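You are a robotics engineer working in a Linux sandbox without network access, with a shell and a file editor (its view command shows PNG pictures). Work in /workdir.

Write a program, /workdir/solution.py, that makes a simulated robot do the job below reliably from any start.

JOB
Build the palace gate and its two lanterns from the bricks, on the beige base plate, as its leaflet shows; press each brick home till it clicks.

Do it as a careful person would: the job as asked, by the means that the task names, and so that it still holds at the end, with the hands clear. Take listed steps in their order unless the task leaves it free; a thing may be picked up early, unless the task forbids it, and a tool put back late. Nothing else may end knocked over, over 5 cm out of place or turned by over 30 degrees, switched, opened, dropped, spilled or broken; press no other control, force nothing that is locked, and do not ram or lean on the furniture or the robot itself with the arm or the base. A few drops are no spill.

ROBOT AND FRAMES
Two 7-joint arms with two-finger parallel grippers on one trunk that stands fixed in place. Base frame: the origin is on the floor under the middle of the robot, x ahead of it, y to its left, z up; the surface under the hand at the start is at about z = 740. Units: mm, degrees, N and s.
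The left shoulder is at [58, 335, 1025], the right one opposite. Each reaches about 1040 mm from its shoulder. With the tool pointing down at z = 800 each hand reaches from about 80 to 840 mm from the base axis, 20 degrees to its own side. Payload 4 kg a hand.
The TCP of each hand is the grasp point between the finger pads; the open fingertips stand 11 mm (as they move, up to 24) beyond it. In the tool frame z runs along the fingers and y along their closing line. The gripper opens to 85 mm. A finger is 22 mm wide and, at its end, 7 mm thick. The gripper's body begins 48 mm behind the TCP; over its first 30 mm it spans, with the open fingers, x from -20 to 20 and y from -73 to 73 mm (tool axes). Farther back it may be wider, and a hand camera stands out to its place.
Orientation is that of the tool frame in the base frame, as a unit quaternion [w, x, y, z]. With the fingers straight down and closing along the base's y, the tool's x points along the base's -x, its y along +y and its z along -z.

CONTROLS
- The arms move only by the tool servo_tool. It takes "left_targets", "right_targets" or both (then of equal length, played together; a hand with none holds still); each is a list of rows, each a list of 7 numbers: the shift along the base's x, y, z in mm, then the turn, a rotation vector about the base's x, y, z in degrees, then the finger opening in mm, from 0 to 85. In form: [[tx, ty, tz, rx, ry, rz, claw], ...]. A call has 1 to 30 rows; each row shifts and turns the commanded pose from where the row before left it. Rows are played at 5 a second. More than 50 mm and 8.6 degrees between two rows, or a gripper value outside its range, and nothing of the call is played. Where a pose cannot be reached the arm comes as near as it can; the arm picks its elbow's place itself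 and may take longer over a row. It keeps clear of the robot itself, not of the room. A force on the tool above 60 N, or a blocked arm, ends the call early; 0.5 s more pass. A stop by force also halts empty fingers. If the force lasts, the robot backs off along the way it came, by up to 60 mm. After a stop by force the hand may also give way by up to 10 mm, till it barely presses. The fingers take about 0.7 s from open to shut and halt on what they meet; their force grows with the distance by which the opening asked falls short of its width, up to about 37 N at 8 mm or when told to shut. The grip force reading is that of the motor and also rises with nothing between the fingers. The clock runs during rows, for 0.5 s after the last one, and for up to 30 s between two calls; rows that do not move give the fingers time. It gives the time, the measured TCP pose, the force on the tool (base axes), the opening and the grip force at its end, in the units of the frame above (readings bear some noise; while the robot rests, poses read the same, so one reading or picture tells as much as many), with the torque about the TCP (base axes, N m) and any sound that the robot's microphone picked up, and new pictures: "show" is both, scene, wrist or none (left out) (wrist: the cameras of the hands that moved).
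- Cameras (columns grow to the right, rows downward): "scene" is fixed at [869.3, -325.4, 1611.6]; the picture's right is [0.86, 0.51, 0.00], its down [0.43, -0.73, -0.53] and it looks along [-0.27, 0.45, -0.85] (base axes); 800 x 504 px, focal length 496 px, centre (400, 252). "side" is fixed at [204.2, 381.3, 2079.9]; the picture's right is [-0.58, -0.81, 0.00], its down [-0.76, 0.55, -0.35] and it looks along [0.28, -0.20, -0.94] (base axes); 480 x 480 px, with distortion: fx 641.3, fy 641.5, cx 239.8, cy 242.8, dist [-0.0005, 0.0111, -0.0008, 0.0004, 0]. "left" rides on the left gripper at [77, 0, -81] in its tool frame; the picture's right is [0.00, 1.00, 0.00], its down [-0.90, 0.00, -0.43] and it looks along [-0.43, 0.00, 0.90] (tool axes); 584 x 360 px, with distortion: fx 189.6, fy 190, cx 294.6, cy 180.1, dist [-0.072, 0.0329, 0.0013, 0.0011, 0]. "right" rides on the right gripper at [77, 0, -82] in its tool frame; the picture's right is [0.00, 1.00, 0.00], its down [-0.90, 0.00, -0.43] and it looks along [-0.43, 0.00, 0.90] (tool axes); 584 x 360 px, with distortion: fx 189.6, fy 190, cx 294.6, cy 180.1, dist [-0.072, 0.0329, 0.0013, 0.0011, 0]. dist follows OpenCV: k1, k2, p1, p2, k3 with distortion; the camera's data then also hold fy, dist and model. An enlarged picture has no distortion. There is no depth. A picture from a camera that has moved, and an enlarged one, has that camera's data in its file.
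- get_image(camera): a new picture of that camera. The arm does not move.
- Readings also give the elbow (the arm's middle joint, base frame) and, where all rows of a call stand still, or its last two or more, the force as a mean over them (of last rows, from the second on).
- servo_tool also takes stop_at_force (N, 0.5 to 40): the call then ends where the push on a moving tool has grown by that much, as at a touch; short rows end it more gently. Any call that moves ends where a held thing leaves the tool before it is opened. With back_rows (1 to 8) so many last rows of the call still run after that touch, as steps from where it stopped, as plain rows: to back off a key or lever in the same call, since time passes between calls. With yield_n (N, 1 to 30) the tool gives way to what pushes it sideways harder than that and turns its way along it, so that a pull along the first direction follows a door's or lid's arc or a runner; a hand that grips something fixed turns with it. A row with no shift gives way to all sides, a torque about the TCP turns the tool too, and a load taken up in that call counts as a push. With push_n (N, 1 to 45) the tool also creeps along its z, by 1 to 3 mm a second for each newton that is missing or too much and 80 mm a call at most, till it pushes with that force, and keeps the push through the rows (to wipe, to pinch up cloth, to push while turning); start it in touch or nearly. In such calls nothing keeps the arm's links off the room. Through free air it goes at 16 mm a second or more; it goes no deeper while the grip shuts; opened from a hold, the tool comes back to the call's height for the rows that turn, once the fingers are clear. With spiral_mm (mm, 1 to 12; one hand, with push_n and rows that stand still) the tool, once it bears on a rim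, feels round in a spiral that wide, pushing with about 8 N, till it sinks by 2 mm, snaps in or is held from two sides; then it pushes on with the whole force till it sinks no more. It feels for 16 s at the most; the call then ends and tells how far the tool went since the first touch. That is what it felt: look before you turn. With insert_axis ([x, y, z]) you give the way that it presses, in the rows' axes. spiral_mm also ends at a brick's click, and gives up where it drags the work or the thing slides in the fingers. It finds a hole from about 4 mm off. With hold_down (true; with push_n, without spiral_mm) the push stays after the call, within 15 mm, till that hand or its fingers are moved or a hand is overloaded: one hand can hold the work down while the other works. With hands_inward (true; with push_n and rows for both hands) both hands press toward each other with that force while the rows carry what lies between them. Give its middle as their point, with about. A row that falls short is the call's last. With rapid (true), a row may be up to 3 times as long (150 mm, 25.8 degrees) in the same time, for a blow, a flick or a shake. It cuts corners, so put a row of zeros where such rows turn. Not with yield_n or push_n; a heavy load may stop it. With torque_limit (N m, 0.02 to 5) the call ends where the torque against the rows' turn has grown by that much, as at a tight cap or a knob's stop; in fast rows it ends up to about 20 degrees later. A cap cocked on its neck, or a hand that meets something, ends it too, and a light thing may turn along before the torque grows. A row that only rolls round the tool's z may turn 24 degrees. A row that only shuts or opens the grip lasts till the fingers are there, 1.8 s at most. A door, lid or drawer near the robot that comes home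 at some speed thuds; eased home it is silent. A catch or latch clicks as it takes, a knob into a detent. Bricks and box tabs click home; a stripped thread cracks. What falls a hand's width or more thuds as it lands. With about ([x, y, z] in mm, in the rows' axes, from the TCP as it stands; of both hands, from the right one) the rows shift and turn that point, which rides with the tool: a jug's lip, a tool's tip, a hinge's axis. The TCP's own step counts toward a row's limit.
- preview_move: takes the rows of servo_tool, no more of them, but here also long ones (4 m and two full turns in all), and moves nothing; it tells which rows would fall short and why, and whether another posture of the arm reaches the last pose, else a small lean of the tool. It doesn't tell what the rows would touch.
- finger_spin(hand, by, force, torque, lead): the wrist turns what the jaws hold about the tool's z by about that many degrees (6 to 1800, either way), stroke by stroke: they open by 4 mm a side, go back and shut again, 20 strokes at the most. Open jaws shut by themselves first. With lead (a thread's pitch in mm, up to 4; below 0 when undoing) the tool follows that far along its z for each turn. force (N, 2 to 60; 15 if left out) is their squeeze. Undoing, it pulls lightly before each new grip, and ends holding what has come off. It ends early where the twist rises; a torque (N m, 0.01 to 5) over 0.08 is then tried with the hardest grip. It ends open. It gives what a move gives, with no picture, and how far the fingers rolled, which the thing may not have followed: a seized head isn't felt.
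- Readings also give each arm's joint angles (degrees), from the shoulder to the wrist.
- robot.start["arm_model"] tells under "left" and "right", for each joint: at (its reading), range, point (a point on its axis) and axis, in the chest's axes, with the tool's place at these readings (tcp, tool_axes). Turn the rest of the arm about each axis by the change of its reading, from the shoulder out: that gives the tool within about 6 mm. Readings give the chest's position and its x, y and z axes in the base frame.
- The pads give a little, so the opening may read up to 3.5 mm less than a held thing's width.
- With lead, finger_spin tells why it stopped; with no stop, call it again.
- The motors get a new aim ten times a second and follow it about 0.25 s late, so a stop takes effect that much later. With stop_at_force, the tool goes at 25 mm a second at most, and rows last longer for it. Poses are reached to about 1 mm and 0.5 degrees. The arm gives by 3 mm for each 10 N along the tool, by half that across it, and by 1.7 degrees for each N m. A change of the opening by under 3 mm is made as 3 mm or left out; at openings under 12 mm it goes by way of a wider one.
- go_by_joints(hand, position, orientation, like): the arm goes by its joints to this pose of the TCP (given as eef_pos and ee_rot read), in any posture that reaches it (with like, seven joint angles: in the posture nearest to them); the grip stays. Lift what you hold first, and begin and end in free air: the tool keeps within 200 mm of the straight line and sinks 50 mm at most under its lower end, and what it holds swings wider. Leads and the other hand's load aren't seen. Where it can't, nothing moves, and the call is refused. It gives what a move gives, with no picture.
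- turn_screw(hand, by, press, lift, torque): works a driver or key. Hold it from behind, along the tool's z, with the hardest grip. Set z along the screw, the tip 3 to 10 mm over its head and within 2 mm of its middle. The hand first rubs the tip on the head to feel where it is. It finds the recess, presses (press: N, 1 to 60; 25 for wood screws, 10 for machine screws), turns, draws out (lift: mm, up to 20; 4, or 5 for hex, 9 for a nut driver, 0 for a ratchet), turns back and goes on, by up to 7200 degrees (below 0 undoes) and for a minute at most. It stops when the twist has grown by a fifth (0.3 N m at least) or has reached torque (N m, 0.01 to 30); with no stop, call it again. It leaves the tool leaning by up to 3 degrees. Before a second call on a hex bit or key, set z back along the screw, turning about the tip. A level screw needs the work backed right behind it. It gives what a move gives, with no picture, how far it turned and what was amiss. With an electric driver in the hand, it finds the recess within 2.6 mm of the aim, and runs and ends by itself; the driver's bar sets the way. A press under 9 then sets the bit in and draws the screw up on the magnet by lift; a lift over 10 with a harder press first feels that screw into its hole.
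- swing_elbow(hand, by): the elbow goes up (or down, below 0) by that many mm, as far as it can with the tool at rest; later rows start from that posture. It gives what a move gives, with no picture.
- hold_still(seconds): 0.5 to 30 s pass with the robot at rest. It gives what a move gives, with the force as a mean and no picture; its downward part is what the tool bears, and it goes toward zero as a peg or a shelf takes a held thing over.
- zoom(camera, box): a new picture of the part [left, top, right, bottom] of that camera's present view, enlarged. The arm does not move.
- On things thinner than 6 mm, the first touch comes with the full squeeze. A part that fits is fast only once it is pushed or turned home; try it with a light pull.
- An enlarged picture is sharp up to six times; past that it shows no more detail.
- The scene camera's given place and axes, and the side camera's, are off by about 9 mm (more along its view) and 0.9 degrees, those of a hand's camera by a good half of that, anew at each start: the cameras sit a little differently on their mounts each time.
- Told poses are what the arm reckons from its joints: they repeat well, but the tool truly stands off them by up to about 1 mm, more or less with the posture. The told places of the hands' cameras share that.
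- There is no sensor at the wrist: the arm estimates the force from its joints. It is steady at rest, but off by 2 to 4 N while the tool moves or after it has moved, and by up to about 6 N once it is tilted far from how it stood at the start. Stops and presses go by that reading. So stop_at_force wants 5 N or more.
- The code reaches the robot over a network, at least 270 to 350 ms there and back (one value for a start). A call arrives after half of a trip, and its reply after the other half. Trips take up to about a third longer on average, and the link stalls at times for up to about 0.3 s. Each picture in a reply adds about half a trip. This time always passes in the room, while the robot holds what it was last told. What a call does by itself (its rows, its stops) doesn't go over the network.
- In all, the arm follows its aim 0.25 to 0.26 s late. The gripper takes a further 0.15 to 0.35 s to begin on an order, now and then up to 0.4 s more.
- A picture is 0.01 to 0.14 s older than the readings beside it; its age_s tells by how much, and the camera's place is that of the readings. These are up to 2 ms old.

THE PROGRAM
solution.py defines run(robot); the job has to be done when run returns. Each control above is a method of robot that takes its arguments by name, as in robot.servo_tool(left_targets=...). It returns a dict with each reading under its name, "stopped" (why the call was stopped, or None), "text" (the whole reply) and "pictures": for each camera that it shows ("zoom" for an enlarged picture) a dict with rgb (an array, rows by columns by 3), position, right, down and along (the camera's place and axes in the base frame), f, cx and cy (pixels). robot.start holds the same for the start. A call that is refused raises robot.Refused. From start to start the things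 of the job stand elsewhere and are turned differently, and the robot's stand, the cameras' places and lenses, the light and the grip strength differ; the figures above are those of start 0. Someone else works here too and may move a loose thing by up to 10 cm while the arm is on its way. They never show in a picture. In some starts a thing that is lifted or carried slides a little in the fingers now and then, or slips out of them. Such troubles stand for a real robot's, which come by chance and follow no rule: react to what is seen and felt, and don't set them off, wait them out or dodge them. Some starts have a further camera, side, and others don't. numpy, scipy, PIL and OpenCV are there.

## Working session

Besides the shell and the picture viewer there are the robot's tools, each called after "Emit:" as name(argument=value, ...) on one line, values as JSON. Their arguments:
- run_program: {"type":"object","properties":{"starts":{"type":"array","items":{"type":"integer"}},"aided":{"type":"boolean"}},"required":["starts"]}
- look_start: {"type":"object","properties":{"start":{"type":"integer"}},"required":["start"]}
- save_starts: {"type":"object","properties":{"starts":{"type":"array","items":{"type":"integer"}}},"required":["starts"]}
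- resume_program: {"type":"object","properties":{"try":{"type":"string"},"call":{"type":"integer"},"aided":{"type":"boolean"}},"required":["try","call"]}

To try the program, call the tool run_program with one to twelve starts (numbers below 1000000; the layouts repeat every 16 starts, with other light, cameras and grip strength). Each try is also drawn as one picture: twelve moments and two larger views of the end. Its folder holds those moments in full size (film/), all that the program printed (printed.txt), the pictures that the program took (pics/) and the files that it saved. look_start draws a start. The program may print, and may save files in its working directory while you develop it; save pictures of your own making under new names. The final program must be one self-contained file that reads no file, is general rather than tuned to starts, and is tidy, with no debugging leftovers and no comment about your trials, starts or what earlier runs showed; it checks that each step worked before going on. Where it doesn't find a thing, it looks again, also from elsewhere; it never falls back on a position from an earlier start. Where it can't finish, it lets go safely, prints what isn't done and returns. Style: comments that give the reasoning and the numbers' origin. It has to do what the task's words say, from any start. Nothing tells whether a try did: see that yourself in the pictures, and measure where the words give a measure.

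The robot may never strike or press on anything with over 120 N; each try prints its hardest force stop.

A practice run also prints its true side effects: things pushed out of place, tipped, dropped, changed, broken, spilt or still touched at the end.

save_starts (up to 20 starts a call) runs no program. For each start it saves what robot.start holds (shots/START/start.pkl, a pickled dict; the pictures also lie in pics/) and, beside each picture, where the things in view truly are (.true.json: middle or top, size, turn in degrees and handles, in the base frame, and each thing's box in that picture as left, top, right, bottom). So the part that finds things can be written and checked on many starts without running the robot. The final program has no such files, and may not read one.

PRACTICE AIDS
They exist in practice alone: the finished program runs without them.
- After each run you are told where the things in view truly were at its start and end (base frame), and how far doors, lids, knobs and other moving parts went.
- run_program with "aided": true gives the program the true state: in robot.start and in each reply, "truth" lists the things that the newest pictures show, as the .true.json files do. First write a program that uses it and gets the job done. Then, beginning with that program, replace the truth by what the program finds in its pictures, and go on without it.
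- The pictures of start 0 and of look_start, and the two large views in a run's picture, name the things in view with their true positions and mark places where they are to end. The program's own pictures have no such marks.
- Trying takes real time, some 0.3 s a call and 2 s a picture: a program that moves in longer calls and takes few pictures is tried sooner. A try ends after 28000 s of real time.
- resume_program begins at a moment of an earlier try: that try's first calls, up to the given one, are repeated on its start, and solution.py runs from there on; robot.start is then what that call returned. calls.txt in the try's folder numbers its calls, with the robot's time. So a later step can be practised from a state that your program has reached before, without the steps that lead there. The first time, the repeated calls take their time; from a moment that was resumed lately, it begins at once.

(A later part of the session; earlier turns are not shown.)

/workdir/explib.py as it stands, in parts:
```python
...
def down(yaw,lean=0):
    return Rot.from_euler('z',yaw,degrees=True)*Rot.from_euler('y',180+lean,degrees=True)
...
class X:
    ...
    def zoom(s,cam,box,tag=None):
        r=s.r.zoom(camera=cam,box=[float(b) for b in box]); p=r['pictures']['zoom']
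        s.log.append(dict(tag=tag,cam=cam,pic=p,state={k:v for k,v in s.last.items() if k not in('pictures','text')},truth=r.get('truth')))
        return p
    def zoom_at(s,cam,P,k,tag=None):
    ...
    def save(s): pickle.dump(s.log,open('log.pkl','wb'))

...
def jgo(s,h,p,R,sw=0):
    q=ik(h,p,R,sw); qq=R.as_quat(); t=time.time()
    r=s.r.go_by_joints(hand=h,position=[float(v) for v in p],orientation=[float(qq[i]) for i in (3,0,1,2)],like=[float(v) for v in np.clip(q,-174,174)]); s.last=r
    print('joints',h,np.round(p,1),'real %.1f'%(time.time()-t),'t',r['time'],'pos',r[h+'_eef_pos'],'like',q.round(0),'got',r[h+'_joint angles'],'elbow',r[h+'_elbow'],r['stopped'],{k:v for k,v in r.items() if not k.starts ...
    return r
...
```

View /workdir/v/t.png

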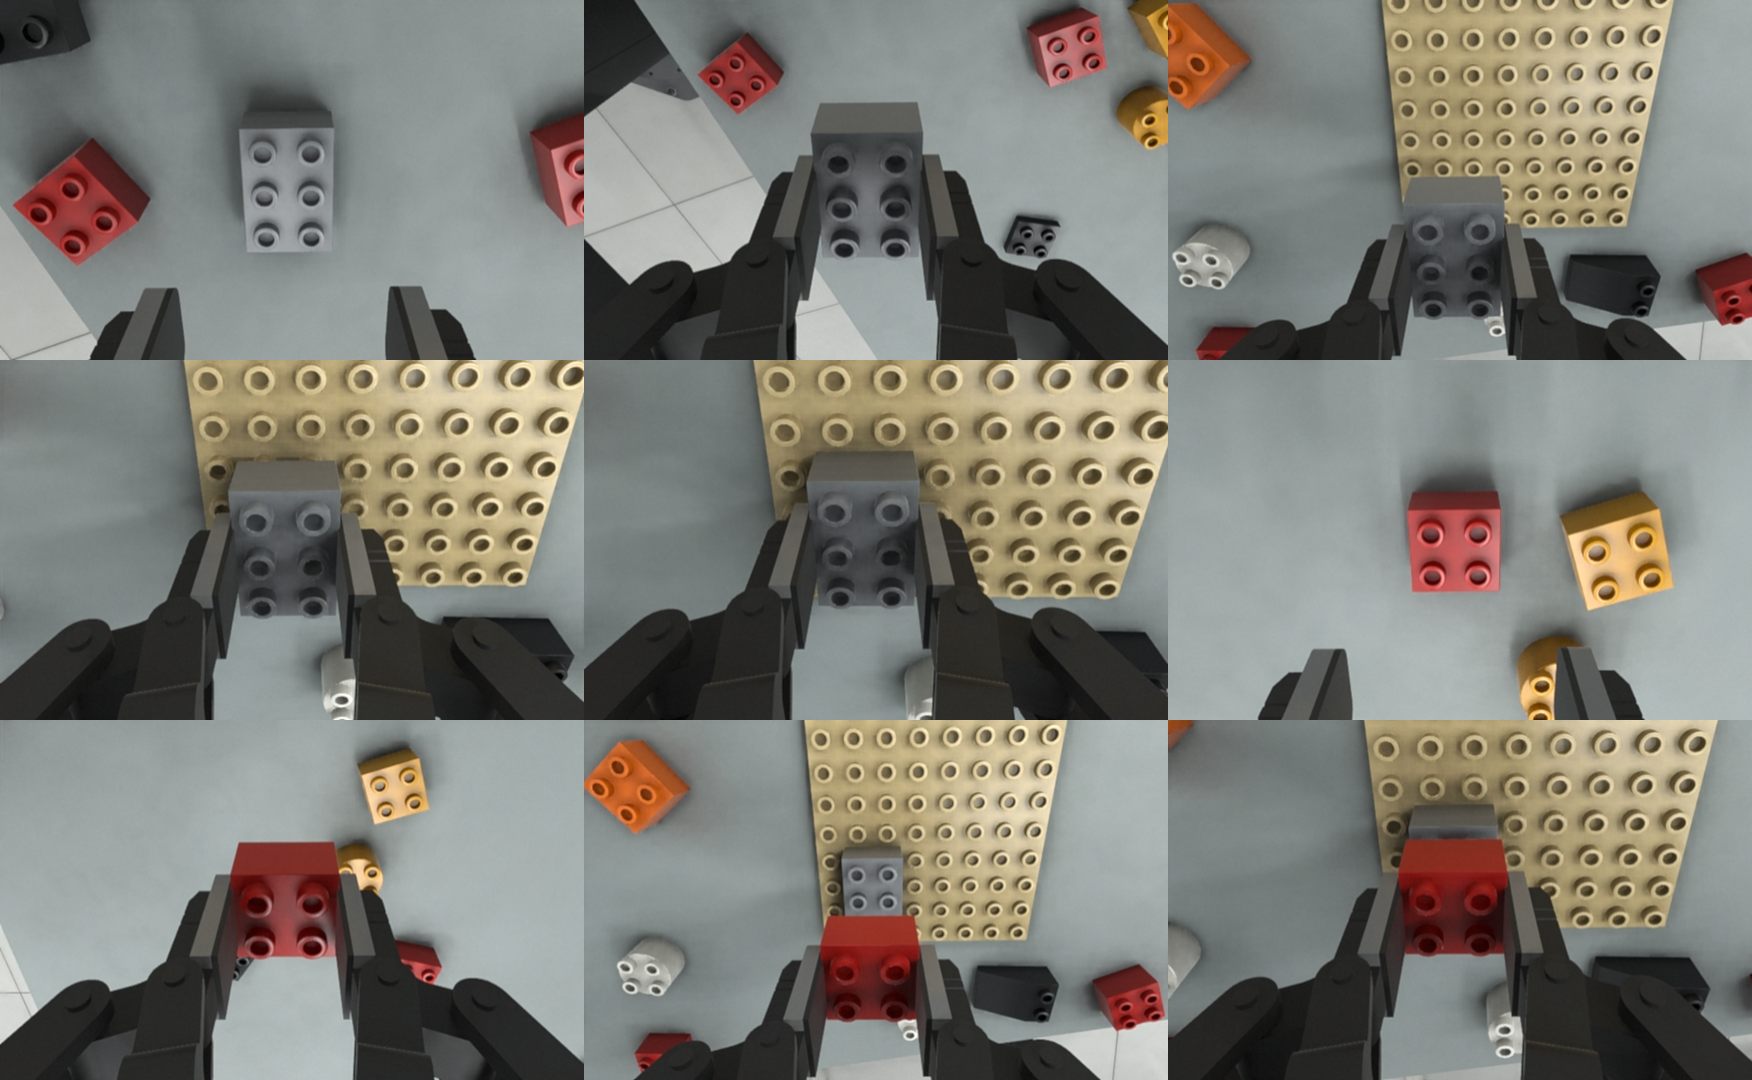

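```bash
cd /workdir
cat > e4.py <<'EOF'
def run(robot):
    x=X(robot)
    T=robot.start['truth']; C=np.array([t for t in T if 'base plate' in t['name']][0]['centre'])
    x.log.append(dict(tag='truth',truth=T))
    print('wall',time.time())
    def tiles(h,tag):
        for v in (0,88):
            for u in (40,186,332):
                x.zoom(h,[u,v,u+216,v+133],tag)
    for h,s in (('left',1),('right',-1)):
        if h=='left': x.jgo('right',[380,-330,1050],down(-40))
        for y in ((377,137) if s>0 else (-277,-37)):
            x.jgo(h,[590,y,1000],down(90*s)); tiles(h,'survey%d'%y)
        az=np.degrees(np.arctan2(C[1]-330*s,C[0]-60))
        for d,z,off in ((110,900,0),(200,860,10),(290,900,-20)):
            yaw=az+d*s; e=np.array([np.cos(np.radians(yaw)),np.sin(np.radians(yaw))])
            p=C[:2]+e*(40+off); r=p-[60,330*s]; n=np.linalg.norm(r)
            if n>680: p=p-r/n*(n-680)
            x.jgo(h,[*p,z],down(yaw)); x.zoom_at(h,C,2.0,'cal')
        x.jgo(h,[380,330*s,1050],down(120*s))
    x.save()
    print('wall',time.time())
EOF
cat explib.py e4.py > solution.py
```

```text
(no output)
```

Emit:
run_program(starts=[1,8,9,14], aided=true)

```text
start 1: the program ran to its end; ended at 74 s after 43 calls; force stops 0; side effects: none; picture: runs/009_start1/film.png
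truly, at the start (base frame, mm): beige base plate middle [696.0, -33.0, 745.0], turned 157.0 degrees; grey two-by-three brick middle [451.0, -25.0, 752.0], turned 55.0 degrees; grey two-by-three brick middle [673.0, 123.0, 752.0], turned 127.0 degrees; red two-by-two brick middle [488.0, -154.0, 752.0], turned -100.0 degrees; red two-by-two brick middle [537.0, -41.0, 752.0], turned -51.0 degrees; teal two-by-six brick middle [675.0, 417.0, 752.0], turned 110.0 degrees; black two-by-three sloped brick middle [791.0, -211.0, 752.0], turned 97.0 degrees; yellow two-by-two brick middle [564.0, -209.0, 752.0], turned -62.0 degrees; black two-by-three sloped brick middle [759.0, 368.0, 752.0], turned 50.0 degrees; red two-by-two brick middle [561.0, 331.0, 752.0], turned 87.0 degrees; red two-by-two brick middle [662.0, -188.0, 752.0], turned -103.0 degrees; teal two-by-four brick middle [533.0, 193.0, 752.0], turned -92.0 degrees; black two-by-three sloped brick middle [750.0, 192.0, 752.0], turned 71.0 degrees; black two-by-three sloped brick middle [605.0, 113.0, 752.0], turned 96.0 degrees; yellow round brick middle [597.0, -292.0, 752.0], turned -135.0 degrees; white round brick middle [783.0, 268.0, 752.0], turned 151.0 degrees
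truly, at the end (base frame, mm): beige base plate middle [696.0, -33.0, 745.0], turned 157.0 degrees; grey two-by-three brick middle [451.0, -25.0, 752.0], turned 55.0 degrees; grey two-by-three brick middle [673.0, 123.0, 752.0], turned 127.0 degrees; red two-by-two brick middle [488.0, -154.0, 752.0], turned -100.0 degrees; red two-by-two brick middle [537.0, -41.0, 752.0], turned -51.0 degrees; teal two-by-six brick middle [675.0, 417.0, 752.0], turned 110.0 degrees; black two-by-three sloped brick middle [791.0, -211.0, 752.0], turned 97.0 degrees; yellow two-by-two brick middle [564.0, -209.0, 752.0], turned -62.0 degrees; black two-by-three sloped brick middle [759.0, 368.0, 752.0], turned 50.0 degrees; red two-by-two brick middle [561.0, 331.0, 752.0], turned 87.0 degrees; red two-by-two brick middle [662.0, -188.0, 752.0], turned -103.0 degrees; teal two-by-four brick middle [533.0, 193.0, 752.0], turned -92.0 degrees; black two-by-three sloped brick middle [750.0, 192.0, 752.0], turned 71.0 degrees; black two-by-three sloped brick middle [605.0, 113.0, 752.0], turned 96.0 degrees; yellow round brick middle [597.0, -292.0, 752.0], turned -135.0 degrees; white round brick middle [783.0, 268.0, 752.0], turned 151.0 degrees
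   2.   0. 103.   0.  74. 140.] got [-5.4, 2.7, -5.4, 103.1, 0.3, 74.4, 139.9] elbow [78.9, -337.0, 1444.9] None {}
joints left [ 590  377 1000] real 3.4 t 6.4 pos [589.9, 377.2, 999.8] like [-5. 32.  0. 71.  0. 77. 95.] got [-6.1, 32.5, -1.4, 70.4, 0.7, 77.2, 94.6] elbow [284.0, 358.9, 1380.3] None {}
joints left [ 590  137 1000] real 1.6 t 11.3 pos [590.0, 137.2, 999.7] like [20. 37.  0. 62.  0. 81. 70.] got [18.8, 37.3, -2.0, 62.0, 1.2, 80.8, 69.2] elbow [303.1, 253.0, 1359.8] None {}
joints left [667.4  24.2 900. ] real 2.2 t 16.3 pos [667.8, 24.2, 900.5] like [27. 61.  0. 34.  0. 86. 73.] got [26.2, 60.7, -1.4, 33.1, 1.0, 86.2, 72.9] elbow [391.9, 173.0, 1231.0] None {}
joints left [642.  -21.7 860. ] real 4.9 t 22.5 pos [641.7, -21.9, 860.3] like [ 31.  62.  -0.  38.   0.  80. -21.] got [31.4, 61.6, 1.4, 38.4, -1.4, 80.1, -20.7] elbow [378.9, 142.0, 1225.0] None {}
joints left [641.8 -22.  900. ] real 3.9 t 28.4 pos [642.3, -22.1, 900.3] like [  31.   61.    0.   34.    0.   86. -111.] got [31.7, 60.5, 2.3, 33.4, -2.0, 86.0, -110.5] elbow [375.1, 141.9, 1232.0] None {}
joints left [ 380  330 1050] real 6.7 t 38.4 pos [380.1, 329.8, 1049.6] like [  0.   2.   0. 103.   0.  74.  60.] got [-2.5, 2.4, -2.4, 103.5, 0.1, 74.0, 59.8] elbow [77.1, 335.9, 1445.1] None {}
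joints right [ 590 -277 1000] real 3.8 t 42.1 pos [589.7, -276.9, 999.5] like [ 6. 33.  0. 70.  0. 77. 84.] got [6.5, 32.5, 1.6, 70.5, -0.7, 77.1, 85.0] elbow [286.0, -309.9, 1379.1] None {}
joints right [ 590  -37 1000] real 2.3 t 47.0 pos [589.6, -36.8, 999.3] like [29. 44.  0. 50.  0. 87. 61.] got [28.8, 44.0, -0.5, 49.4, 0.6, 86.8, 61.0] elbow [319.0, -193.9, 1327.1] None {}
joints right [690.9 -76.3 900. ] real 1.8 t 51.3 pos [691.1, -76.4, 899.5] like [22. 61.  0. 34.  0. 86. 73.] got [21.4, 60.6, -1.4, 33.4, 1.2, 85.9, 72.6] elbow [403.1, -201.0, 1230.9] None {}
joints right [646.2 -37.4 860. ] real 5.3 t 57.5 pos [646.2, -37.3, 860.2] like [ 27.  57.   0.  49.   0.  74. -21.] got [26.5, 56.9, 0.5, 48.8, -0.6, 74.3, -20.8] elbow [377.9, -177.0, 1254.9] None {}
joints right [668.3 -26.  900. ] real 4.9 t 63.4 pos [667.9, -26.4, 899.8] like [  27.   61.    0.   34.    0.   86. -112.] got [26.7, 60.2, 1.1, 34.2, -0.9, 85.4, -111.1] elbow [389.1, -171.0, 1233.9] None {}
joints right [ 380 -330 1050] real 8.0 t 73.4 pos [379.8, -330.1, 1049.7] like [  0.   2.   0. 103.   0.  74.  60.] got [-2.5, 2.3, -2.2, 103.6, -0.1, 73.9, 60.1] elbow [76.2, -336.0, 1444.9] None {}
wall 1798279027.0191302

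start 8: the program ran to its end; ended at 84 s after 43 calls; force stops 0; side effects: none; picture: runs/009_start8/film.png
truly, at the start (base frame, mm): beige base plate middle [590.0, 141.0, 745.0], turned -173.0 degrees; grey two-by-three brick middle [382.0, 90.0, 752.0], turned -9.0 degrees; grey two-by-three brick middle [562.0, 518.0, 752.0], turned -109.0 degrees; red two-by-two brick middle [527.0, 30.0, 752.0], turned -115.0 degrees; red two-by-two brick middle [577.0, -82.0, 752.0], turned -60.0 degrees; teal two-by-six brick middle [639.0, 475.0, 752.0], turned 95.0 degrees; black two-by-three sloped brick middle [561.0, -258.0, 752.0], turned -71.0 degrees; yellow two-by-two brick middle [587.0, -155.0, 752.0], turned -92.0 degrees; black two-by-three sloped brick middle [460.0, 259.0, 752.0], turned -134.0 degrees; red two-by-two brick middle [568.0, 282.0, 752.0], turned 76.0 degrees; red two-by-two brick middle [474.0, -52.0, 752.0], turned -65.0 degrees; teal two-by-four brick middle [531.0, 429.0, 752.0], turned -91.0 degrees; black two-by-three sloped brick middle [740.0, 359.0, 752.0], turned 49.0 degrees; black two-by-three sloped brick middle [716.0, 435.0, 752.0], turned -64.0 degrees; yellow round brick middle [725.0, 193.0, 752.0], turned 100.0 degrees; white round brick middle [488.0, 337.0, 752.0], turned -101.0 degrees
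truly, at the end (base frame, mm): beige base plate middle [590.0, 141.0, 745.0], turned -173.0 degrees; grey two-by-three brick middle [382.0, 90.0, 752.0], turned -9.0 degrees; grey two-by-three brick middle [562.0, 518.0, 752.0], turned -109.0 degrees; red two-by-two brick middle [527.0, 30.0, 752.0], turned -115.0 degrees; red two-by-two brick middle [577.0, -82.0, 752.0], turned -60.0 degrees; teal two-by-six brick middle [639.0, 475.0, 752.0], turned 95.0 degrees; black two-by-three sloped brick middle [561.0, -258.0, 752.0], turned -71.0 degrees; yellow two-by-two brick middle [587.0, -155.0, 752.0], turned -92.0 degrees; black two-by-three sloped brick middle [460.0, 259.0, 752.0], turned -134.0 degrees; red two-by-two brick middle [568.0, 282.0, 752.0], turned 76.0 degrees; red two-by-two brick middle [474.0, -52.0, 752.0], turned -65.0 degrees; teal two-by-four brick middle [531.0, 429.0, 752.0], turned -91.0 degrees; black two-by-three sloped brick middle [740.0, 359.0, 752.0], turned 49.0 degrees; black two-by-three sloped brick middle [716.0, 435.0, 752.0], turned -64.0 degrees; yellow round brick middle [725.0, 193.0, 752.0], turned 100.0 degrees; white round brick middle [488.0, 337.0, 752.0], turned -101.0 degrees
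   2.   0. 103.   0.  74. 140.] got [3.2, 2.2, 3.9, 103.6, -0.4, 74.1, 141.0] elbow [76.9, -334.0, 1445.1] None {}
joints left [ 590  377 1000] real 10.0 t 16.2 pos [589.7, 376.8, 1000.0] like [-5. 32.  0. 71.  0. 77. 95.] got [-6.5, 32.4, -2.4, 70.6, 1.3, 76.9, 94.1] elbow [283.1, 361.1, 1380.0] None {}
joints left [ 590  137 1000] real 2.3 t 21.4 pos [589.7, 136.7, 999.3] like [20. 37.  0. 62.  0. 81. 70.] got [18.6, 37.1, -2.6, 62.3, 1.6, 80.5, 68.9] elbow [302.0, 254.1, 1360.2] None {}
joints left [589.7 181.  900. ] real 1.7 t 26.0 pos [589.6, 181.3, 899.3] like [16. 40. -0. 77.  0. 64. 74.] got [15.2, 39.7, -0.6, 76.7, 0.4, 63.6, 74.1] elbow [320.9, 265.0, 1349.1] None {}
joints left [540.  140.7 860. ] real 4.9 t 32.3 pos [540.1, 140.6, 859.8] like [ 22.  38.   0.  88.   0.  54. -22.] got [21.9, 38.5, 1.0, 87.5, -1.0, 54.1, -20.6] elbow [305.0, 236.9, 1353.8] None {}
joints left [590.1 121.  900. ] real 4.7 t 38.3 pos [590.4, 121.5, 899.6] like [  22.   42.    0.   72.    0.   66. -112.] got [22.4, 42.1, 2.0, 71.8, -1.5, 66.1, -110.5] elbow [322.9, 227.0, 1336.9] None {}
joints left [ 380  330 1050] real 7.9 t 48.4 pos [379.5, 330.3, 1049.8] like [  0.   2.   0. 103.   0.  74.  60.] got [-1.9, 2.3, -1.6, 103.6, 0.0, 74.0, 60.3] elbow [76.0, 335.9, 1445.1] None {}
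joints right [ 590 -277 1000] real 3.5 t 52.2 pos [589.9, -276.9, 1000.1] like [ 6. 33.  0. 70.  0. 77. 84.] got [6.8, 32.4, 2.4, 70.6, -1.4, 77.0, 85.6] elbow [285.0, -309.2, 1380.1] None {}
joints right [ 590  -37 1000] real 2.4 t 57.2 pos [589.8, -36.3, 999.8] like [29. 44.  0. 50.  0. 87. 61.] got [28.9, 43.9, 0.2, 49.6, -0.2, 86.5, 61.4] elbow [318.0, -194.0, 1328.0] None {}
joints right [591.9  93.6 900. ] real 1.7 t 61.8 pos [591.6, 94.2, 899.8] like [39. 61.  0. 34.  0. 86. 73.] got [38.3, 60.8, -0.6, 33.0, 0.4, 86.3, 72.9] elbow [352.1, -106.9, 1230.2] None {}
joints right [543.5 122.6 860. ] real 4.3 t 68.0 pos [543.5, 122.7, 859.9] like [ 43.  58.   0.  46.  -0.  76. -21.] got [43.1, 58.2, 0.3, 46.0, -0.3, 75.8, -21.1] elbow [325.0, -89.8, 1245.9] None {}
joints right [556.3 134.9 900. ] real 4.6 t 74.0 pos [556.0, 134.9, 899.7] like [  43.   61.    0.   34.    0.   86. -112.] got [43.7, 60.3, 2.6, 34.0, -2.2, 85.6, -110.8] elbow [327.9, -80.9, 1232.9] None {}
joints right [ 380 -330 1050] real 7.2 t 84.1 pos [380.5, -330.4, 1050.2] like [  0.   2.   0. 103.   0.  74.  60.] got [-1.6, 2.4, -1.4, 103.4, 0.1, 74.2, 60.2] elbow [76.8, -335.9, 1444.9] None {}
wall 1798279035.5755742

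start 9: the program ran to its end; ended at 78 s after 43 calls; force stops 0; side effects: none; picture: runs/009_start9/film.png
truly, at the start (base frame, mm): beige base plate middle [595.0, 90.0, 745.0], turned 0.0 degrees; grey two-by-three brick middle [597.0, -107.0, 752.0], turned -158.0 degrees; grey two-by-three brick middle [799.0, 258.0, 752.0], turned 111.0 degrees; red two-by-two brick middle [450.0, -119.0, 752.0], turned -86.0 degrees; red two-by-two brick middle [688.0, -152.0, 752.0], turned -94.0 degrees; teal two-by-six brick middle [694.0, 378.0, 752.0], turned 98.0 degrees; black two-by-three sloped brick middle [629.0, -30.0, 752.0], turned -176.0 degrees; yellow two-by-two brick middle [609.0, -284.0, 752.0], turned -87.0 degrees; black two-by-three sloped brick middle [443.0, 63.0, 752.0], turned -160.0 degrees; red two-by-two brick middle [453.0, 255.0, 752.0], turned 80.0 degrees; red two-by-two brick middle [616.0, -225.0, 752.0], turned -81.0 degrees; teal two-by-four brick middle [602.0, 358.0, 752.0], turned -92.0 degrees; black two-by-three sloped brick middle [509.0, -33.0, 752.0], turned 55.0 degrees; black two-by-three sloped brick middle [859.0, 416.0, 752.0], turned 88.0 degrees; yellow round brick middle [754.0, 72.0, 752.0], turned -141.0 degrees; white round brick middle [563.0, 455.0, 752.0], turned -46.0 degrees
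truly, at the end (base frame, mm): beige base plate middle [595.0, 90.0, 745.0], turned 0.0 degrees; grey two-by-three brick middle [597.0, -107.0, 752.0], turned -158.0 degrees; grey two-by-three brick middle [799.0, 258.0, 752.0], turned 111.0 degrees; red two-by-two brick middle [450.0, -119.0, 752.0], turned -86.0 degrees; red two-by-two brick middle [688.0, -152.0, 752.0], turned -94.0 degrees; teal two-by-six brick middle [694.0, 378.0, 752.0], turned 98.0 degrees; black two-by-three sloped brick middle [629.0, -30.0, 752.0], turned -176.0 degrees; yellow two-by-two brick middle [609.0, -284.0, 752.0], turned -87.0 degrees; black two-by-three sloped brick middle [443.0, 63.0, 752.0], turned -160.0 degrees; red two-by-two brick middle [453.0, 255.0, 752.0], turned 80.0 degrees; red two-by-two brick middle [616.0, -225.0, 752.0], turned -81.0 degrees; teal two-by-four brick middle [602.0, 358.0, 752.0], turned -92.0 degrees; black two-by-three sloped brick middle [509.0, -33.0, 752.0], turned 55.0 degrees; black two-by-three sloped brick middle [859.0, 416.0, 752.0], turned 88.0 degrees; yellow round brick middle [754.0, 72.0, 752.0], turned -141.0 degrees; white round brick middle [563.0, 455.0, 752.0], turned -46.0 degrees
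  0.   2.   0. 103.   0.  74. 140.] got [-3.1, 2.4, -3.0, 103.3, 0.1, 74.1, 140.1] elbow [77.2, -336.0, 1445.1] None {}
joints left [ 590  377 1000] real 2.5 t 8.3 pos [590.3, 377.1, 999.6] like [-5. 32.  0. 71.  0. 77. 95.] got [-6.8, 32.7, -2.8, 70.3, 1.5, 77.2, 94.1] elbow [285.0, 362.0, 1378.9] None {}
joints left [ 590  137 1000] real 1.9 t 13.8 pos [590.0, 136.3, 999.7] like [20. 37.  0. 62.  0. 81. 70.] got [19.2, 37.2, -1.4, 62.1, 0.9, 80.7, 69.6] elbow [302.2, 251.1, 1360.1] None {}
joints left [597.9 129.9 900. ] real 1.8 t 18.6 pos [597.9, 129.7, 900.0] like [20. 43.  0. 71.  0. 67. 74.] got [20.8, 42.5, 0.9, 71.0, -0.6, 66.2, 74.4] elbow [328.1, 234.1, 1334.9] None {}
joints left [545.1  93.6 860. ] real 4.9 t 25.0 pos [545.4, 93.4, 860.7] like [ 26.  41.   0.  82.   0.  57. -22.] got [26.4, 41.1, 1.0, 82.0, -0.9, 56.9, -20.9] elbow [310.0, 212.0, 1342.0] None {}
joints left [593.5  70.1 900. ] real 4.7 t 31.0 pos [593.8, 69.8, 900.3] like [  26.   45.    0.   65.    0.   69. -112.] got [26.6, 45.4, 1.7, 65.2, -1.3, 69.5, -110.7] elbow [330.0, 200.8, 1320.1] None {}
joints left [ 380  330 1050] real 7.1 t 41.1 pos [379.7, 330.4, 1049.8] like [  0.   2.   0. 103.   0.  74.  60.] got [-1.6, 2.4, -1.3, 103.4, 0.1, 74.2, 60.1] elbow [77.0, 336.2, 1444.8] None {}
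joints right [ 590 -277 1000] real 3.3 t 45.0 pos [589.8, -276.9, 1000.1] like [ 6. 33.  0. 70.  0. 77. 84.] got [6.4, 32.6, 1.3, 70.2, -0.5, 77.4, 85.0] elbow [286.0, -309.8, 1379.0] None {}
joints right [ 590  -37 1000] real 2.3 t 50.4 pos [590.2, -37.0, 999.7] like [29. 44.  0. 50.  0. 87. 61.] got [28.5, 43.9, -0.8, 49.6, 0.6, 86.4, 61.0] elbow [319.2, -196.2, 1327.9] None {}
joints right [607.4  52.  900. ] real 1.7 t 55.5 pos [607.2, 52.5, 899.8] like [35. 58. -0. 40.  0. 83. 73.] got [34.2, 57.8, -1.9, 39.5, 1.6, 82.7, 72.9] elbow [357.1, -134.1, 1248.9] None {}
joints right [547.5  74.4 860. ] real 5.8 t 61.8 pos [547.3, 74.2, 860.5] like [ 40.  53.  -0.  56.   0.  70. -22.] got [40.0, 53.2, 1.2, 56.6, -1.2, 70.2, -20.9] elbow [322.1, -117.9, 1277.0] None {}
joints right [583.2 104.4 900. ] real 4.9 t 67.9 pos [583.3, 104.1, 899.5] like [  40.   61.    0.   34.    0.   86. -112.] got [40.3, 60.3, 3.1, 34.1, -2.8, 85.5, -110.2] elbow [342.0, -97.8, 1233.0] None {}
joints right [ 380 -330 1050] real 6.5 t 78.1 pos [380.4, -330.2, 1050.4] like [  0.   2.   0. 103.   0.  74.  60.] got [-1.9, 2.5, -1.8, 103.3, 0.2, 74.3, 60.0] elbow [77.9, -336.2, 1444.9] None {}
wall 1798279029.3538048

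start 14: the program ran to its end; ended at 79 s after 43 calls; force stops 0; side effects: none; picture: runs/009_start14/film.png
truly, at the start (base frame, mm): beige base plate middle [525.0, 148.0, 745.0], turned 0.0 degrees; grey two-by-three brick middle [617.0, -182.0, 752.0], turned 0.0 degrees; grey two-by-three brick middle [619.0, 470.0, 752.0], turned -66.0 degrees; red two-by-two brick middle [505.0, -22.0, 752.0], turned -102.0 degrees; red two-by-two brick middle [529.0, -87.0, 752.0], turned -106.0 degrees; teal two-by-six brick middle [697.0, 420.0, 752.0], turned 77.0 degrees; black two-by-three sloped brick middle [435.0, 19.0, 752.0], turned 68.0 degrees; yellow two-by-two brick middle [395.0, -76.0, 752.0], turned -120.0 degrees; black two-by-three sloped brick middle [338.0, 32.0, 752.0], turned 148.0 degrees; red two-by-two brick middle [444.0, 385.0, 752.0], turned 53.0 degrees; red two-by-two brick middle [497.0, -208.0, 752.0], turned -87.0 degrees; teal two-by-four brick middle [464.0, 304.0, 752.0], turned -71.0 degrees; black two-by-three sloped brick middle [513.0, 463.0, 752.0], turned 159.0 degrees; black two-by-three sloped brick middle [350.0, 244.0, 752.0], turned 137.0 degrees; yellow round brick middle [549.0, -335.0, 752.0], turned 94.0 degrees; white round brick middle [420.0, 483.0, 752.0], turned 126.0 degrees
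truly, at the end (base frame, mm): beige base plate middle [525.0, 148.0, 745.0], turned 0.0 degrees; grey two-by-three brick middle [617.0, -182.0, 752.0], turned 0.0 degrees; grey two-by-three brick middle [619.0, 470.0, 752.0], turned -66.0 degrees; red two-by-two brick middle [505.0, -22.0, 752.0], turned -102.0 degrees; red two-by-two brick middle [529.0, -87.0, 752.0], turned -106.0 degrees; teal two-by-six brick middle [697.0, 420.0, 752.0], turned 77.0 degrees; black two-by-three sloped brick middle [435.0, 19.0, 752.0], turned 68.0 degrees; yellow two-by-two brick middle [395.0, -76.0, 752.0], turned -120.0 degrees; black two-by-three sloped brick middle [338.0, 32.0, 752.0], turned 148.0 degrees; red two-by-two brick middle [444.0, 385.0, 752.0], turned 53.0 degrees; red two-by-two brick middle [497.0, -208.0, 752.0], turned -87.0 degrees; teal two-by-four brick middle [464.0, 304.0, 752.0], turned -71.0 degrees; black two-by-three sloped brick middle [513.0, 463.0, 752.0], turned 159.0 degrees; black two-by-three sloped brick middle [350.0, 244.0, 752.0], turned 137.0 degrees; yellow round brick middle [549.0, -335.0, 752.0], turned 94.0 degrees; white round brick middle [420.0, 483.0, 752.0], turned 126.0 degrees
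[  0.   2.   0. 103.   0.  74. 140.] got [-2.2, 2.4, -1.9, 103.3, 0.0, 74.4, 140.2] elbow [77.0, -336.1, 1444.9] None {}
joints left [ 590  377 1000] real 2.8 t 6.3 pos [589.8, 377.2, 999.8] like [-5. 32.  0. 71.  0. 77. 95.] got [-6.5, 32.5, -2.2, 70.5, 1.2, 77.0, 94.4] elbow [284.0, 360.9, 1380.1] None {}
joints left [ 590  137 1000] real 2.3 t 11.9 pos [590.2, 136.7, 1000.2] like [20. 37.  0. 62.  0. 81. 70.] got [18.7, 37.3, -2.5, 62.0, 1.6, 80.9, 69.1] elbow [303.0, 253.0, 1359.9] None {}
joints left [526. 188. 900.] real 2.0 t 17.5 pos [526.3, 188.3, 899.7] like [17. 32.  0. 91.  0. 57. 74.] got [15.6, 32.3, -1.8, 90.8, 1.2, 57.0, 73.7] elbow [278.0, 275.1, 1381.3] None {}
joints left [475.  149.2 860. ] real 4.5 t 23.9 pos [475.2, 148.8, 860.8] like [ 24.  32.   0. 101.   0.  47. -22.] got [23.6, 31.8, 0.5, 100.6, -0.6, 47.7, -21.1] elbow [265.0, 246.1, 1382.1] None {}
joints left [524.5 128.  900. ] real 4.1 t 30.0 pos [524.9, 128.2, 899.8] like [  24.   34.    0.   87.    0.   59. -112.] got [24.4, 34.3, 1.7, 86.9, -1.0, 58.8, -110.9] elbow [278.0, 237.1, 1371.9] None {}
joints left [ 380  330 1050] real 8.4 t 40.2 pos [379.9, 329.9, 1050.4] like [  0.   2.   0. 103.   0.  74.  60.] got [-3.0, 2.3, -2.8, 103.4, 0.1, 74.2, 60.2] elbow [76.9, 335.9, 1444.9] None {}
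joints right [ 590 -277 1000] real 3.6 t 44.1 pos [590.1, -276.7, 999.7] like [ 6. 33.  0. 70.  0. 77. 84.] got [6.8, 32.5, 1.9, 70.4, -0.8, 77.1, 85.0] elbow [285.1, -308.9, 1380.0] None {}
joints right [ 590  -37 1000] real 2.5 t 49.5 pos [589.9, -36.8, 999.5] like [29. 44.  0. 50.  0. 87. 61.] got [28.9, 44.0, -0.2, 49.4, 0.5, 86.7, 61.0] elbow [318.1, -193.2, 1327.9] None {}
joints right [542.4 112.  900. ] real 2.3 t 55.2 pos [542.6, 111.7, 899.8] like [42. 55.  0. 45.  0. 80. 73.] got [41.9, 54.9, -1.2, 45.7, 0.9, 79.2, 73.0] elbow [319.9, -104.1, 1266.9] None {}
joints right [480.  126.2 860. ] real 5.3 t 62.3 pos [480.3, 126.2, 859.0] like [ 47.  51.   0.  61.   0.  68. -22.] got [47.4, 51.5, 0.5, 60.7, -0.4, 67.9, -20.9] elbow [286.9, -91.1, 1286.9] None {}
joints right [516.3 166.  900. ] real 4.4 t 68.4 pos [515.9, 165.8, 899.8] like [  47.   59.    0.   37.    0.   84. -112.] got [47.9, 58.9, 2.2, 37.0, -1.9, 84.0, -110.9] elbow [306.0, -66.2, 1241.8] None {}
joints right [ 380 -330 1050] real 6.9 t 78.5 pos [380.2, -329.8, 1049.9] like [  0.   2.   0. 103.   0.  74.  60.] got [0.7, 2.3, 0.8, 103.6, 0.1, 74.0, 59.9] elbow [77.0, -335.1, 1444.9] None {}
wall 1798279031.9987633
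```

```bash
cd /workdir; grep -H ^wall runs/*/printed.txt; grep ^joints runs/009*/printed.txt | cut -c1-230
```

```text
runs/009_start1/printed.txt:wall 1798278946.0025573
runs/009_start1/printed.txt:wall 1798279027.0191302
runs/009_start14/printed.txt:wall 1798278948.5974653
runs/009_start14/printed.txt:wall 1798279031.9987633
runs/009_start8/printed.txt:wall 1798278947.0164678
runs/009_start8/printed.txt:wall 1798279035.5755742
runs/009_start9/printed.txt:wall 1798278945.310588
runs/009_start9/printed.txt:wall 1798279029.3538048
runs/009_start1/printed.txt:joints right [ 380 -330 1050] real 2.2 t 2.8 pos [380.2, -330.1, 1050.1] like [  0.   2.   0. 103.   0.  74. 140.] got [-5.4, 2.7, -5.4, 103.1, 0.3, 74.4, 139.9] elbow [78.9, -337.0, 1444.9] None {}
runs/009_start1/printed.txt:joints left [ 590  377 1000] real 3.4 t 6.4 pos [589.9, 377.2, 999.8] like [-5. 32.  0. 71.  0. 77. 95.] got [-6.1, 32.5, -1.4, 70.4, 0.7, 77.2, 94.6] elbow [284.0, 358.9, 1380.3] None {}
runs/009_start1/printed.txt:joints left [ 590  137 1000] real 1.6 t 11.3 pos [590.0, 137.2, 999.7] like [20. 37.  0. 62.  0. 81. 70.] got [18.8, 37.3, -2.0, 62.0, 1.2, 80.8, 69.2] elbow [303.1, 253.0, 1359.8] None {}
runs/009_start1/printed.txt:joints left [667.4  24.2 900. ] real 2.2 t 16.3 pos [667.8, 24.2, 900.5] like [27. 61.  0. 34.  0. 86. 73.] got [26.2, 60.7, -1.4, 33.1, 1.0, 86.2, 72.9] elbow [391.9, 173.0, 1231.0] None {}
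runs/009_start1/printed.txt:joints left [642.  -21.7 860. ] real 4.9 t 22.5 pos [641.7, -21.9, 860.3] like [ 31.  62.  -0.  38.   0.  80. -21.] got [31.4, 61.6, 1.4, 38.4, -1.4, 80.1, -20.7] elbow [378.9, 142.0, 1225.0] None {}
runs/009_start1/printed.txt:joints left [641.8 -22.  900. ] real 3.9 t 28.4 pos [642.3, -22.1, 900.3] like [  31.   61.    0.   34.    0.   86. -111.] got [31.7, 60.5, 2.3, 33.4, -2.0, 86.0, -110.5] elbow [375.1, 141.9, 1232.0] No
runs/009_start1/printed.txt:joints left [ 380  330 1050] real 6.7 t 38.4 pos [380.1, 329.8, 1049.6] like [  0.   2.   0. 103.   0.  74.  60.] got [-2.5, 2.4, -2.4, 103.5, 0.1, 74.0, 59.8] elbow [77.1, 335.9, 1445.1] None {}
runs/009_start1/printed.txt:joints right [ 590 -277 1000] real 3.8 t 42.1 pos [589.7, -276.9, 999.5] like [ 6. 33.  0. 70.  0. 77. 84.] got [6.5, 32.5, 1.6, 70.5, -0.7, 77.1, 85.0] elbow [286.0, -309.9, 1379.1] None {}
runs/009_start1/printed.txt:joints right [ 590  -37 1000] real 2.3 t 47.0 pos [589.6, -36.8, 999.3] like [29. 44.  0. 50.  0. 87. 61.] got [28.8, 44.0, -0.5, 49.4, 0.6, 86.8, 61.0] elbow [319.0, -193.9, 1327.1] None {}
runs/009_start1/printed.txt:joints right [690.9 -76.3 900. ] real 1.8 t 51.3 pos [691.1, -76.4, 899.5] like [22. 61.  0. 34.  0. 86. 73.] got [21.4, 60.6, -1.4, 33.4, 1.2, 85.9, 72.6] elbow [403.1, -201.0, 1230.9] None {}
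runs/009_start1/printed.txt:joints right [646.2 -37.4 860. ] real 5.3 t 57.5 pos [646.2, -37.3, 860.2] like [ 27.  57.   0.  49.   0.  74. -21.] got [26.5, 56.9, 0.5, 48.8, -0.6, 74.3, -20.8] elbow [377.9, -177.0, 1254.9] None {}
runs/009_start1/printed.txt:joints right [668.3 -26.  900. ] real 4.9 t 63.4 pos [667.9, -26.4, 899.8] like [  27.   61.    0.   34.    0.   86. -112.] got [26.7, 60.2, 1.1, 34.2, -0.9, 85.4, -111.1] elbow [389.1, -171.0, 1233.9] 
runs/009_start1/printed.txt:joints right [ 380 -330 1050] real 8.0 t 73.4 pos [379.8, -330.1, 1049.7] like [  0.   2.   0. 103.   0.  74.  60.] got [-2.5, 2.3, -2.2, 103.6, -0.1, 73.9, 60.1] elbow [76.2, -336.0, 1444.9] None {}
runs/009_start14/printed.txt:joints right [ 380 -330 1050] real 1.7 t 2.4 pos [379.9, -330.5, 1050.5] like [  0.   2.   0. 103.   0.  74. 140.] got [-2.2, 2.4, -1.9, 103.3, 0.0, 74.4, 140.2] elbow [77.0, -336.1, 1444.9] None {}
runs/009_start14/printed.txt:joints left [ 590  377 1000] real 2.8 t 6.3 pos [589.8, 377.2, 999.8] like [-5. 32.  0. 71.  0. 77. 95.] got [-6.5, 32.5, -2.2, 70.5, 1.2, 77.0, 94.4] elbow [284.0, 360.9, 1380.1] None {}
runs/009_start14/printed.txt:joints left [ 590  137 1000] real 2.3 t 11.9 pos [590.2, 136.7, 1000.2] like [20. 37.  0. 62.  0. 81. 70.] got [18.7, 37.3, -2.5, 62.0, 1.6, 80.9, 69.1] elbow [303.0, 253.0, 1359.9] None {}
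runs/009_start14/printed.txt:joints left [526. 188. 900.] real 2.0 t 17.5 pos [526.3, 188.3, 899.7] like [17. 32.  0. 91.  0. 57. 74.] got [15.6, 32.3, -1.8, 90.8, 1.2, 57.0, 73.7] elbow [278.0, 275.1, 1381.3] None {}
runs/009_start14/printed.txt:joints left [475.  149.2 860. ] real 4.5 t 23.9 pos [475.2, 148.8, 860.8] like [ 24.  32.   0. 101.   0.  47. -22.] got [23.6, 31.8, 0.5, 100.6, -0.6, 47.7, -21.1] elbow [265.0, 246.1, 1382.1] None {}
runs/009_start14/printed.txt:joints left [524.5 128.  900. ] real 4.1 t 30.0 pos [524.9, 128.2, 899.8] like [  24.   34.    0.   87.    0.   59. -112.] got [24.4, 34.3, 1.7, 86.9, -1.0, 58.8, -110.9] elbow [278.0, 237.1, 1371.9] N
runs/009_start14/printed.txt:joints left [ 380  330 1050] real 8.4 t 40.2 pos [379.9, 329.9, 1050.4] like [  0.   2.   0. 103.   0.  74.  60.] got [-3.0, 2.3, -2.8, 103.4, 0.1, 74.2, 60.2] elbow [76.9, 335.9, 1444.9] None {}
runs/009_start14/printed.txt:joints right [ 590 -277 1000] real 3.6 t 44.1 pos [590.1, -276.7, 999.7] like [ 6. 33.  0. 70.  0. 77. 84.] got [6.8, 32.5, 1.9, 70.4, -0.8, 77.1, 85.0] elbow [285.1, -308.9, 1380.0] None {}
runs/009_start14/printed.txt:joints right [ 590  -37 1000] real 2.5 t 49.5 pos [589.9, -36.8, 999.5] like [29. 44.  0. 50.  0. 87. 61.] got [28.9, 44.0, -0.2, 49.4, 0.5, 86.7, 61.0] elbow [318.1, -193.2, 1327.9] None {}
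runs/009_start14/printed.txt:joints right [542.4 112.  900. ] real 2.3 t 55.2 pos [542.6, 111.7, 899.8] like [42. 55.  0. 45.  0. 80. 73.] got [41.9, 54.9, -1.2, 45.7, 0.9, 79.2, 73.0] elbow [319.9, -104.1, 1266.9] None {}
runs/009_start14/printed.txt:joints right [480.  126.2 860. ] real 5.3 t 62.3 pos [480.3, 126.2, 859.0] like [ 47.  51.   0.  61.   0.  68. -22.] got [47.4, 51.5, 0.5, 60.7, -0.4, 67.9, -20.9] elbow [286.9, -91.1, 1286.9] None {}
runs/009_start14/printed.txt:joints right [516.3 166.  900. ] real 4.4 t 68.4 pos [515.9, 165.8, 899.8] like [  47.   59.    0.   37.    0.   84. -112.] got [47.9, 58.9, 2.2, 37.0, -1.9, 84.0, -110.9] elbow [306.0, -66.2, 1241.8] 
runs/009_start14/printed.txt:joints right [ 380 -330 1050] real 6.9 t 78.5 pos [380.2, -329.8, 1049.9] like [  0.   2.   0. 103.   0.  74.  60.] got [0.7, 2.3, 0.8, 103.6, 0.1, 74.0, 59.9] elbow [77.0, -335.1, 1444.9] None {}
runs/009_start8/printed.txt:joints right [ 380 -330 1050] real 2.7 t 2.6 pos [379.8, -330.1, 1049.8] like [  0.   2.   0. 103.   0.  74. 140.] got [3.2, 2.2, 3.9, 103.6, -0.4, 74.1, 141.0] elbow [76.9, -334.0, 1445.1] None {}
runs/009_start8/printed.txt:joints left [ 590  377 1000] real 10.0 t 16.2 pos [589.7, 376.8, 1000.0] like [-5. 32.  0. 71.  0. 77. 95.] got [-6.5, 32.4, -2.4, 70.6, 1.3, 76.9, 94.1] elbow [283.1, 361.1, 1380.0] None {}
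runs/009_start8/printed.txt:joints left [ 590  137 1000] real 2.3 t 21.4 pos [589.7, 136.7, 999.3] like [20. 37.  0. 62.  0. 81. 70.] got [18.6, 37.1, -2.6, 62.3, 1.6, 80.5, 68.9] elbow [302.0, 254.1, 1360.2] None {}
runs/009_start8/printed.txt:joints left [589.7 181.  900. ] real 1.7 t 26.0 pos [589.6, 181.3, 899.3] like [16. 40. -0. 77.  0. 64. 74.] got [15.2, 39.7, -0.6, 76.7, 0.4, 63.6, 74.1] elbow [320.9, 265.0, 1349.1] None {}
runs/009_start8/printed.txt:joints left [540.  140.7 860. ] real 4.9 t 32.3 pos [540.1, 140.6, 859.8] like [ 22.  38.   0.  88.   0.  54. -22.] got [21.9, 38.5, 1.0, 87.5, -1.0, 54.1, -20.6] elbow [305.0, 236.9, 1353.8] None {}
runs/009_start8/printed.txt:joints left [590.1 121.  900. ] real 4.7 t 38.3 pos [590.4, 121.5, 899.6] like [  22.   42.    0.   72.    0.   66. -112.] got [22.4, 42.1, 2.0, 71.8, -1.5, 66.1, -110.5] elbow [322.9, 227.0, 1336.9] No
runs/009_start8/printed.txt:joints left [ 380  330 1050] real 7.9 t 48.4 pos [379.5, 330.3, 1049.8] like [  0.   2.   0. 103.   0.  74.  60.] got [-1.9, 2.3, -1.6, 103.6, 0.0, 74.0, 60.3] elbow [76.0, 335.9, 1445.1] None {}
runs/009_start8/printed.txt:joints right [ 590 -277 1000] real 3.5 t 52.2 pos [589.9, -276.9, 1000.1] like [ 6. 33.  0. 70.  0. 77. 84.] got [6.8, 32.4, 2.4, 70.6, -1.4, 77.0, 85.6] elbow [285.0, -309.2, 1380.1] None {}
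runs/009_start8/printed.txt:joints right [ 590  -37 1000] real 2.4 t 57.2 pos [589.8, -36.3, 999.8] like [29. 44.  0. 50.  0. 87. 61.] got [28.9, 43.9, 0.2, 49.6, -0.2, 86.5, 61.4] elbow [318.0, -194.0, 1328.0] None {}
runs/009_start8/printed.txt:joints right [591.9  93.6 900. ] real 1.7 t 61.8 pos [591.6, 94.2, 899.8] like [39. 61.  0. 34.  0. 86. 73.] got [38.3, 60.8, -0.6, 33.0, 0.4, 86.3, 72.9] elbow [352.1, -106.9, 1230.2] None {}
runs/009_start8/printed.txt:joints right [543.5 122.6 860. ] real 4.3 t 68.0 pos [543.5, 122.7, 859.9] like [ 43.  58.   0.  46.  -0.  76. -21.] got [43.1, 58.2, 0.3, 46.0, -0.3, 75.8, -21.1] elbow [325.0, -89.8, 1245.9] None {}
runs/009_start8/printed.txt:joints right [556.3 134.9 900. ] real 4.6 t 74.0 pos [556.0, 134.9, 899.7] like [  43.   61.    0.   34.    0.   86. -112.] got [43.7, 60.3, 2.6, 34.0, -2.2, 85.6, -110.8] elbow [327.9, -80.9, 1232.9] N
runs/009_start8/printed.txt:joints right [ 380 -330 1050] real 7.2 t 84.1 pos [380.5, -330.4, 1050.2] like [  0.   2.   0. 103.   0.  74.  60.] got [-1.6, 2.4, -1.4, 103.4, 0.1, 74.2, 60.2] elbow [76.8, -335.9, 1444.9] None {}
runs/009_start9/printed.txt:joints right [ 380 -330 1050] real 3.9 t 4.7 pos [380.2, -329.9, 1050.6] like [  0.   2.   0. 103.   0.  74. 140.] got [-3.1, 2.4, -3.0, 103.3, 0.1, 74.1, 140.1] elbow [77.2, -336.0, 1445.1] None {}
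runs/009_start9/printed.txt:joints left [ 590  377 1000] real 2.5 t 8.3 pos [590.3, 377.1, 999.6] like [-5. 32.  0. 71.  0. 77. 95.] got [-6.8, 32.7, -2.8, 70.3, 1.5, 77.2, 94.1] elbow [285.0, 362.0, 1378.9] None {}
runs/009_start9/printed.txt:joints left [ 590  137 1000] real 1.9 t 13.8 pos [590.0, 136.3, 999.7] like [20. 37.  0. 62.  0. 81. 70.] got [19.2, 37.2, -1.4, 62.1, 0.9, 80.7, 69.6] elbow [302.2, 251.1, 1360.1] None {}
runs/009_start9/printed.txt:joints left [597.9 129.9 900. ] real 1.8 t 18.6 pos [597.9, 129.7, 900.0] like [20. 43.  0. 71.  0. 67. 74.] got [20.8, 42.5, 0.9, 71.0, -0.6, 66.2, 74.4] elbow [328.1, 234.1, 1334.9] None {}
runs/009_start9/printed.txt:joints left [545.1  93.6 860. ] real 4.9 t 25.0 pos [545.4, 93.4, 860.7] like [ 26.  41.   0.  82.   0.  57. -22.] got [26.4, 41.1, 1.0, 82.0, -0.9, 56.9, -20.9] elbow [310.0, 212.0, 1342.0] None {}
runs/009_start9/printed.txt:joints left [593.5  70.1 900. ] real 4.7 t 31.0 pos [593.8, 69.8, 900.3] like [  26.   45.    0.   65.    0.   69. -112.] got [26.6, 45.4, 1.7, 65.2, -1.3, 69.5, -110.7] elbow [330.0, 200.8, 1320.1] Non
runs/009_start9/printed.txt:joints left [ 380  330 1050] real 7.1 t 41.1 pos [379.7, 330.4, 1049.8] like [  0.   2.   0. 103.   0.  74.  60.] got [-1.6, 2.4, -1.3, 103.4, 0.1, 74.2, 60.1] elbow [77.0, 336.2, 1444.8] None {}
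runs/009_start9/printed.txt:joints right [ 590 -277 1000] real 3.3 t 45.0 pos [589.8, -276.9, 1000.1] like [ 6. 33.  0. 70.  0. 77. 84.] got [6.4, 32.6, 1.3, 70.2, -0.5, 77.4, 85.0] elbow [286.0, -309.8, 1379.0] None {}
runs/009_start9/printed.txt:joints right [ 590  -37 1000] real 2.3 t 50.4 pos [590.2, -37.0, 999.7] like [29. 44.  0. 50.  0. 87. 61.] got [28.5, 43.9, -0.8, 49.6, 0.6, 86.4, 61.0] elbow [319.2, -196.2, 1327.9] None {}
runs/009_start9/printed.txt:joints right [607.4  52.  900. ] real 1.7 t 55.5 pos [607.2, 52.5, 899.8] like [35. 58. -0. 40.  0. 83. 73.] got [34.2, 57.8, -1.9, 39.5, 1.6, 82.7, 72.9] elbow [357.1, -134.1, 1248.9] None {}
runs/009_start9/printed.txt:joints right [547.5  74.4 860. ] real 5.8 t 61.8 pos [547.3, 74.2, 860.5] like [ 40.  53.  -0.  56.   0.  70. -22.] got [40.0, 53.2, 1.2, 56.6, -1.2, 70.2, -20.9] elbow [322.1, -117.9, 1277.0] None {}
runs/009_start9/printed.txt:joints right [583.2 104.4 900. ] real 4.9 t 67.9 pos [583.3, 104.1, 899.5] like [  40.   61.    0.   34.    0.   86. -112.] got [40.3, 60.3, 3.1, 34.1, -2.8, 85.5, -110.2] elbow [342.0, -97.8, 1233.0] N
runs/009_start9/printed.txt:joints right [ 380 -330 1050] real 6.5 t 78.1 pos [380.4, -330.2, 1050.4] like [  0.   2.   0. 103.   0.  74.  60.] got [-1.9, 2.5, -1.8, 103.3, 0.2, 74.3, 60.0] elbow [77.9, -336.2, 1444.9] None {}
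```

```bash
cd /workdir
cat > quiet.py <<'EOF'
import builtins
_f=open('log.txt','w')
def print(*a,**k): builtins.print(*a,file=_f,flush=True)
EOF
cat quiet.py explib.py e4.py > solution.py; rm -f log.txt
```

```text
(no output)
```

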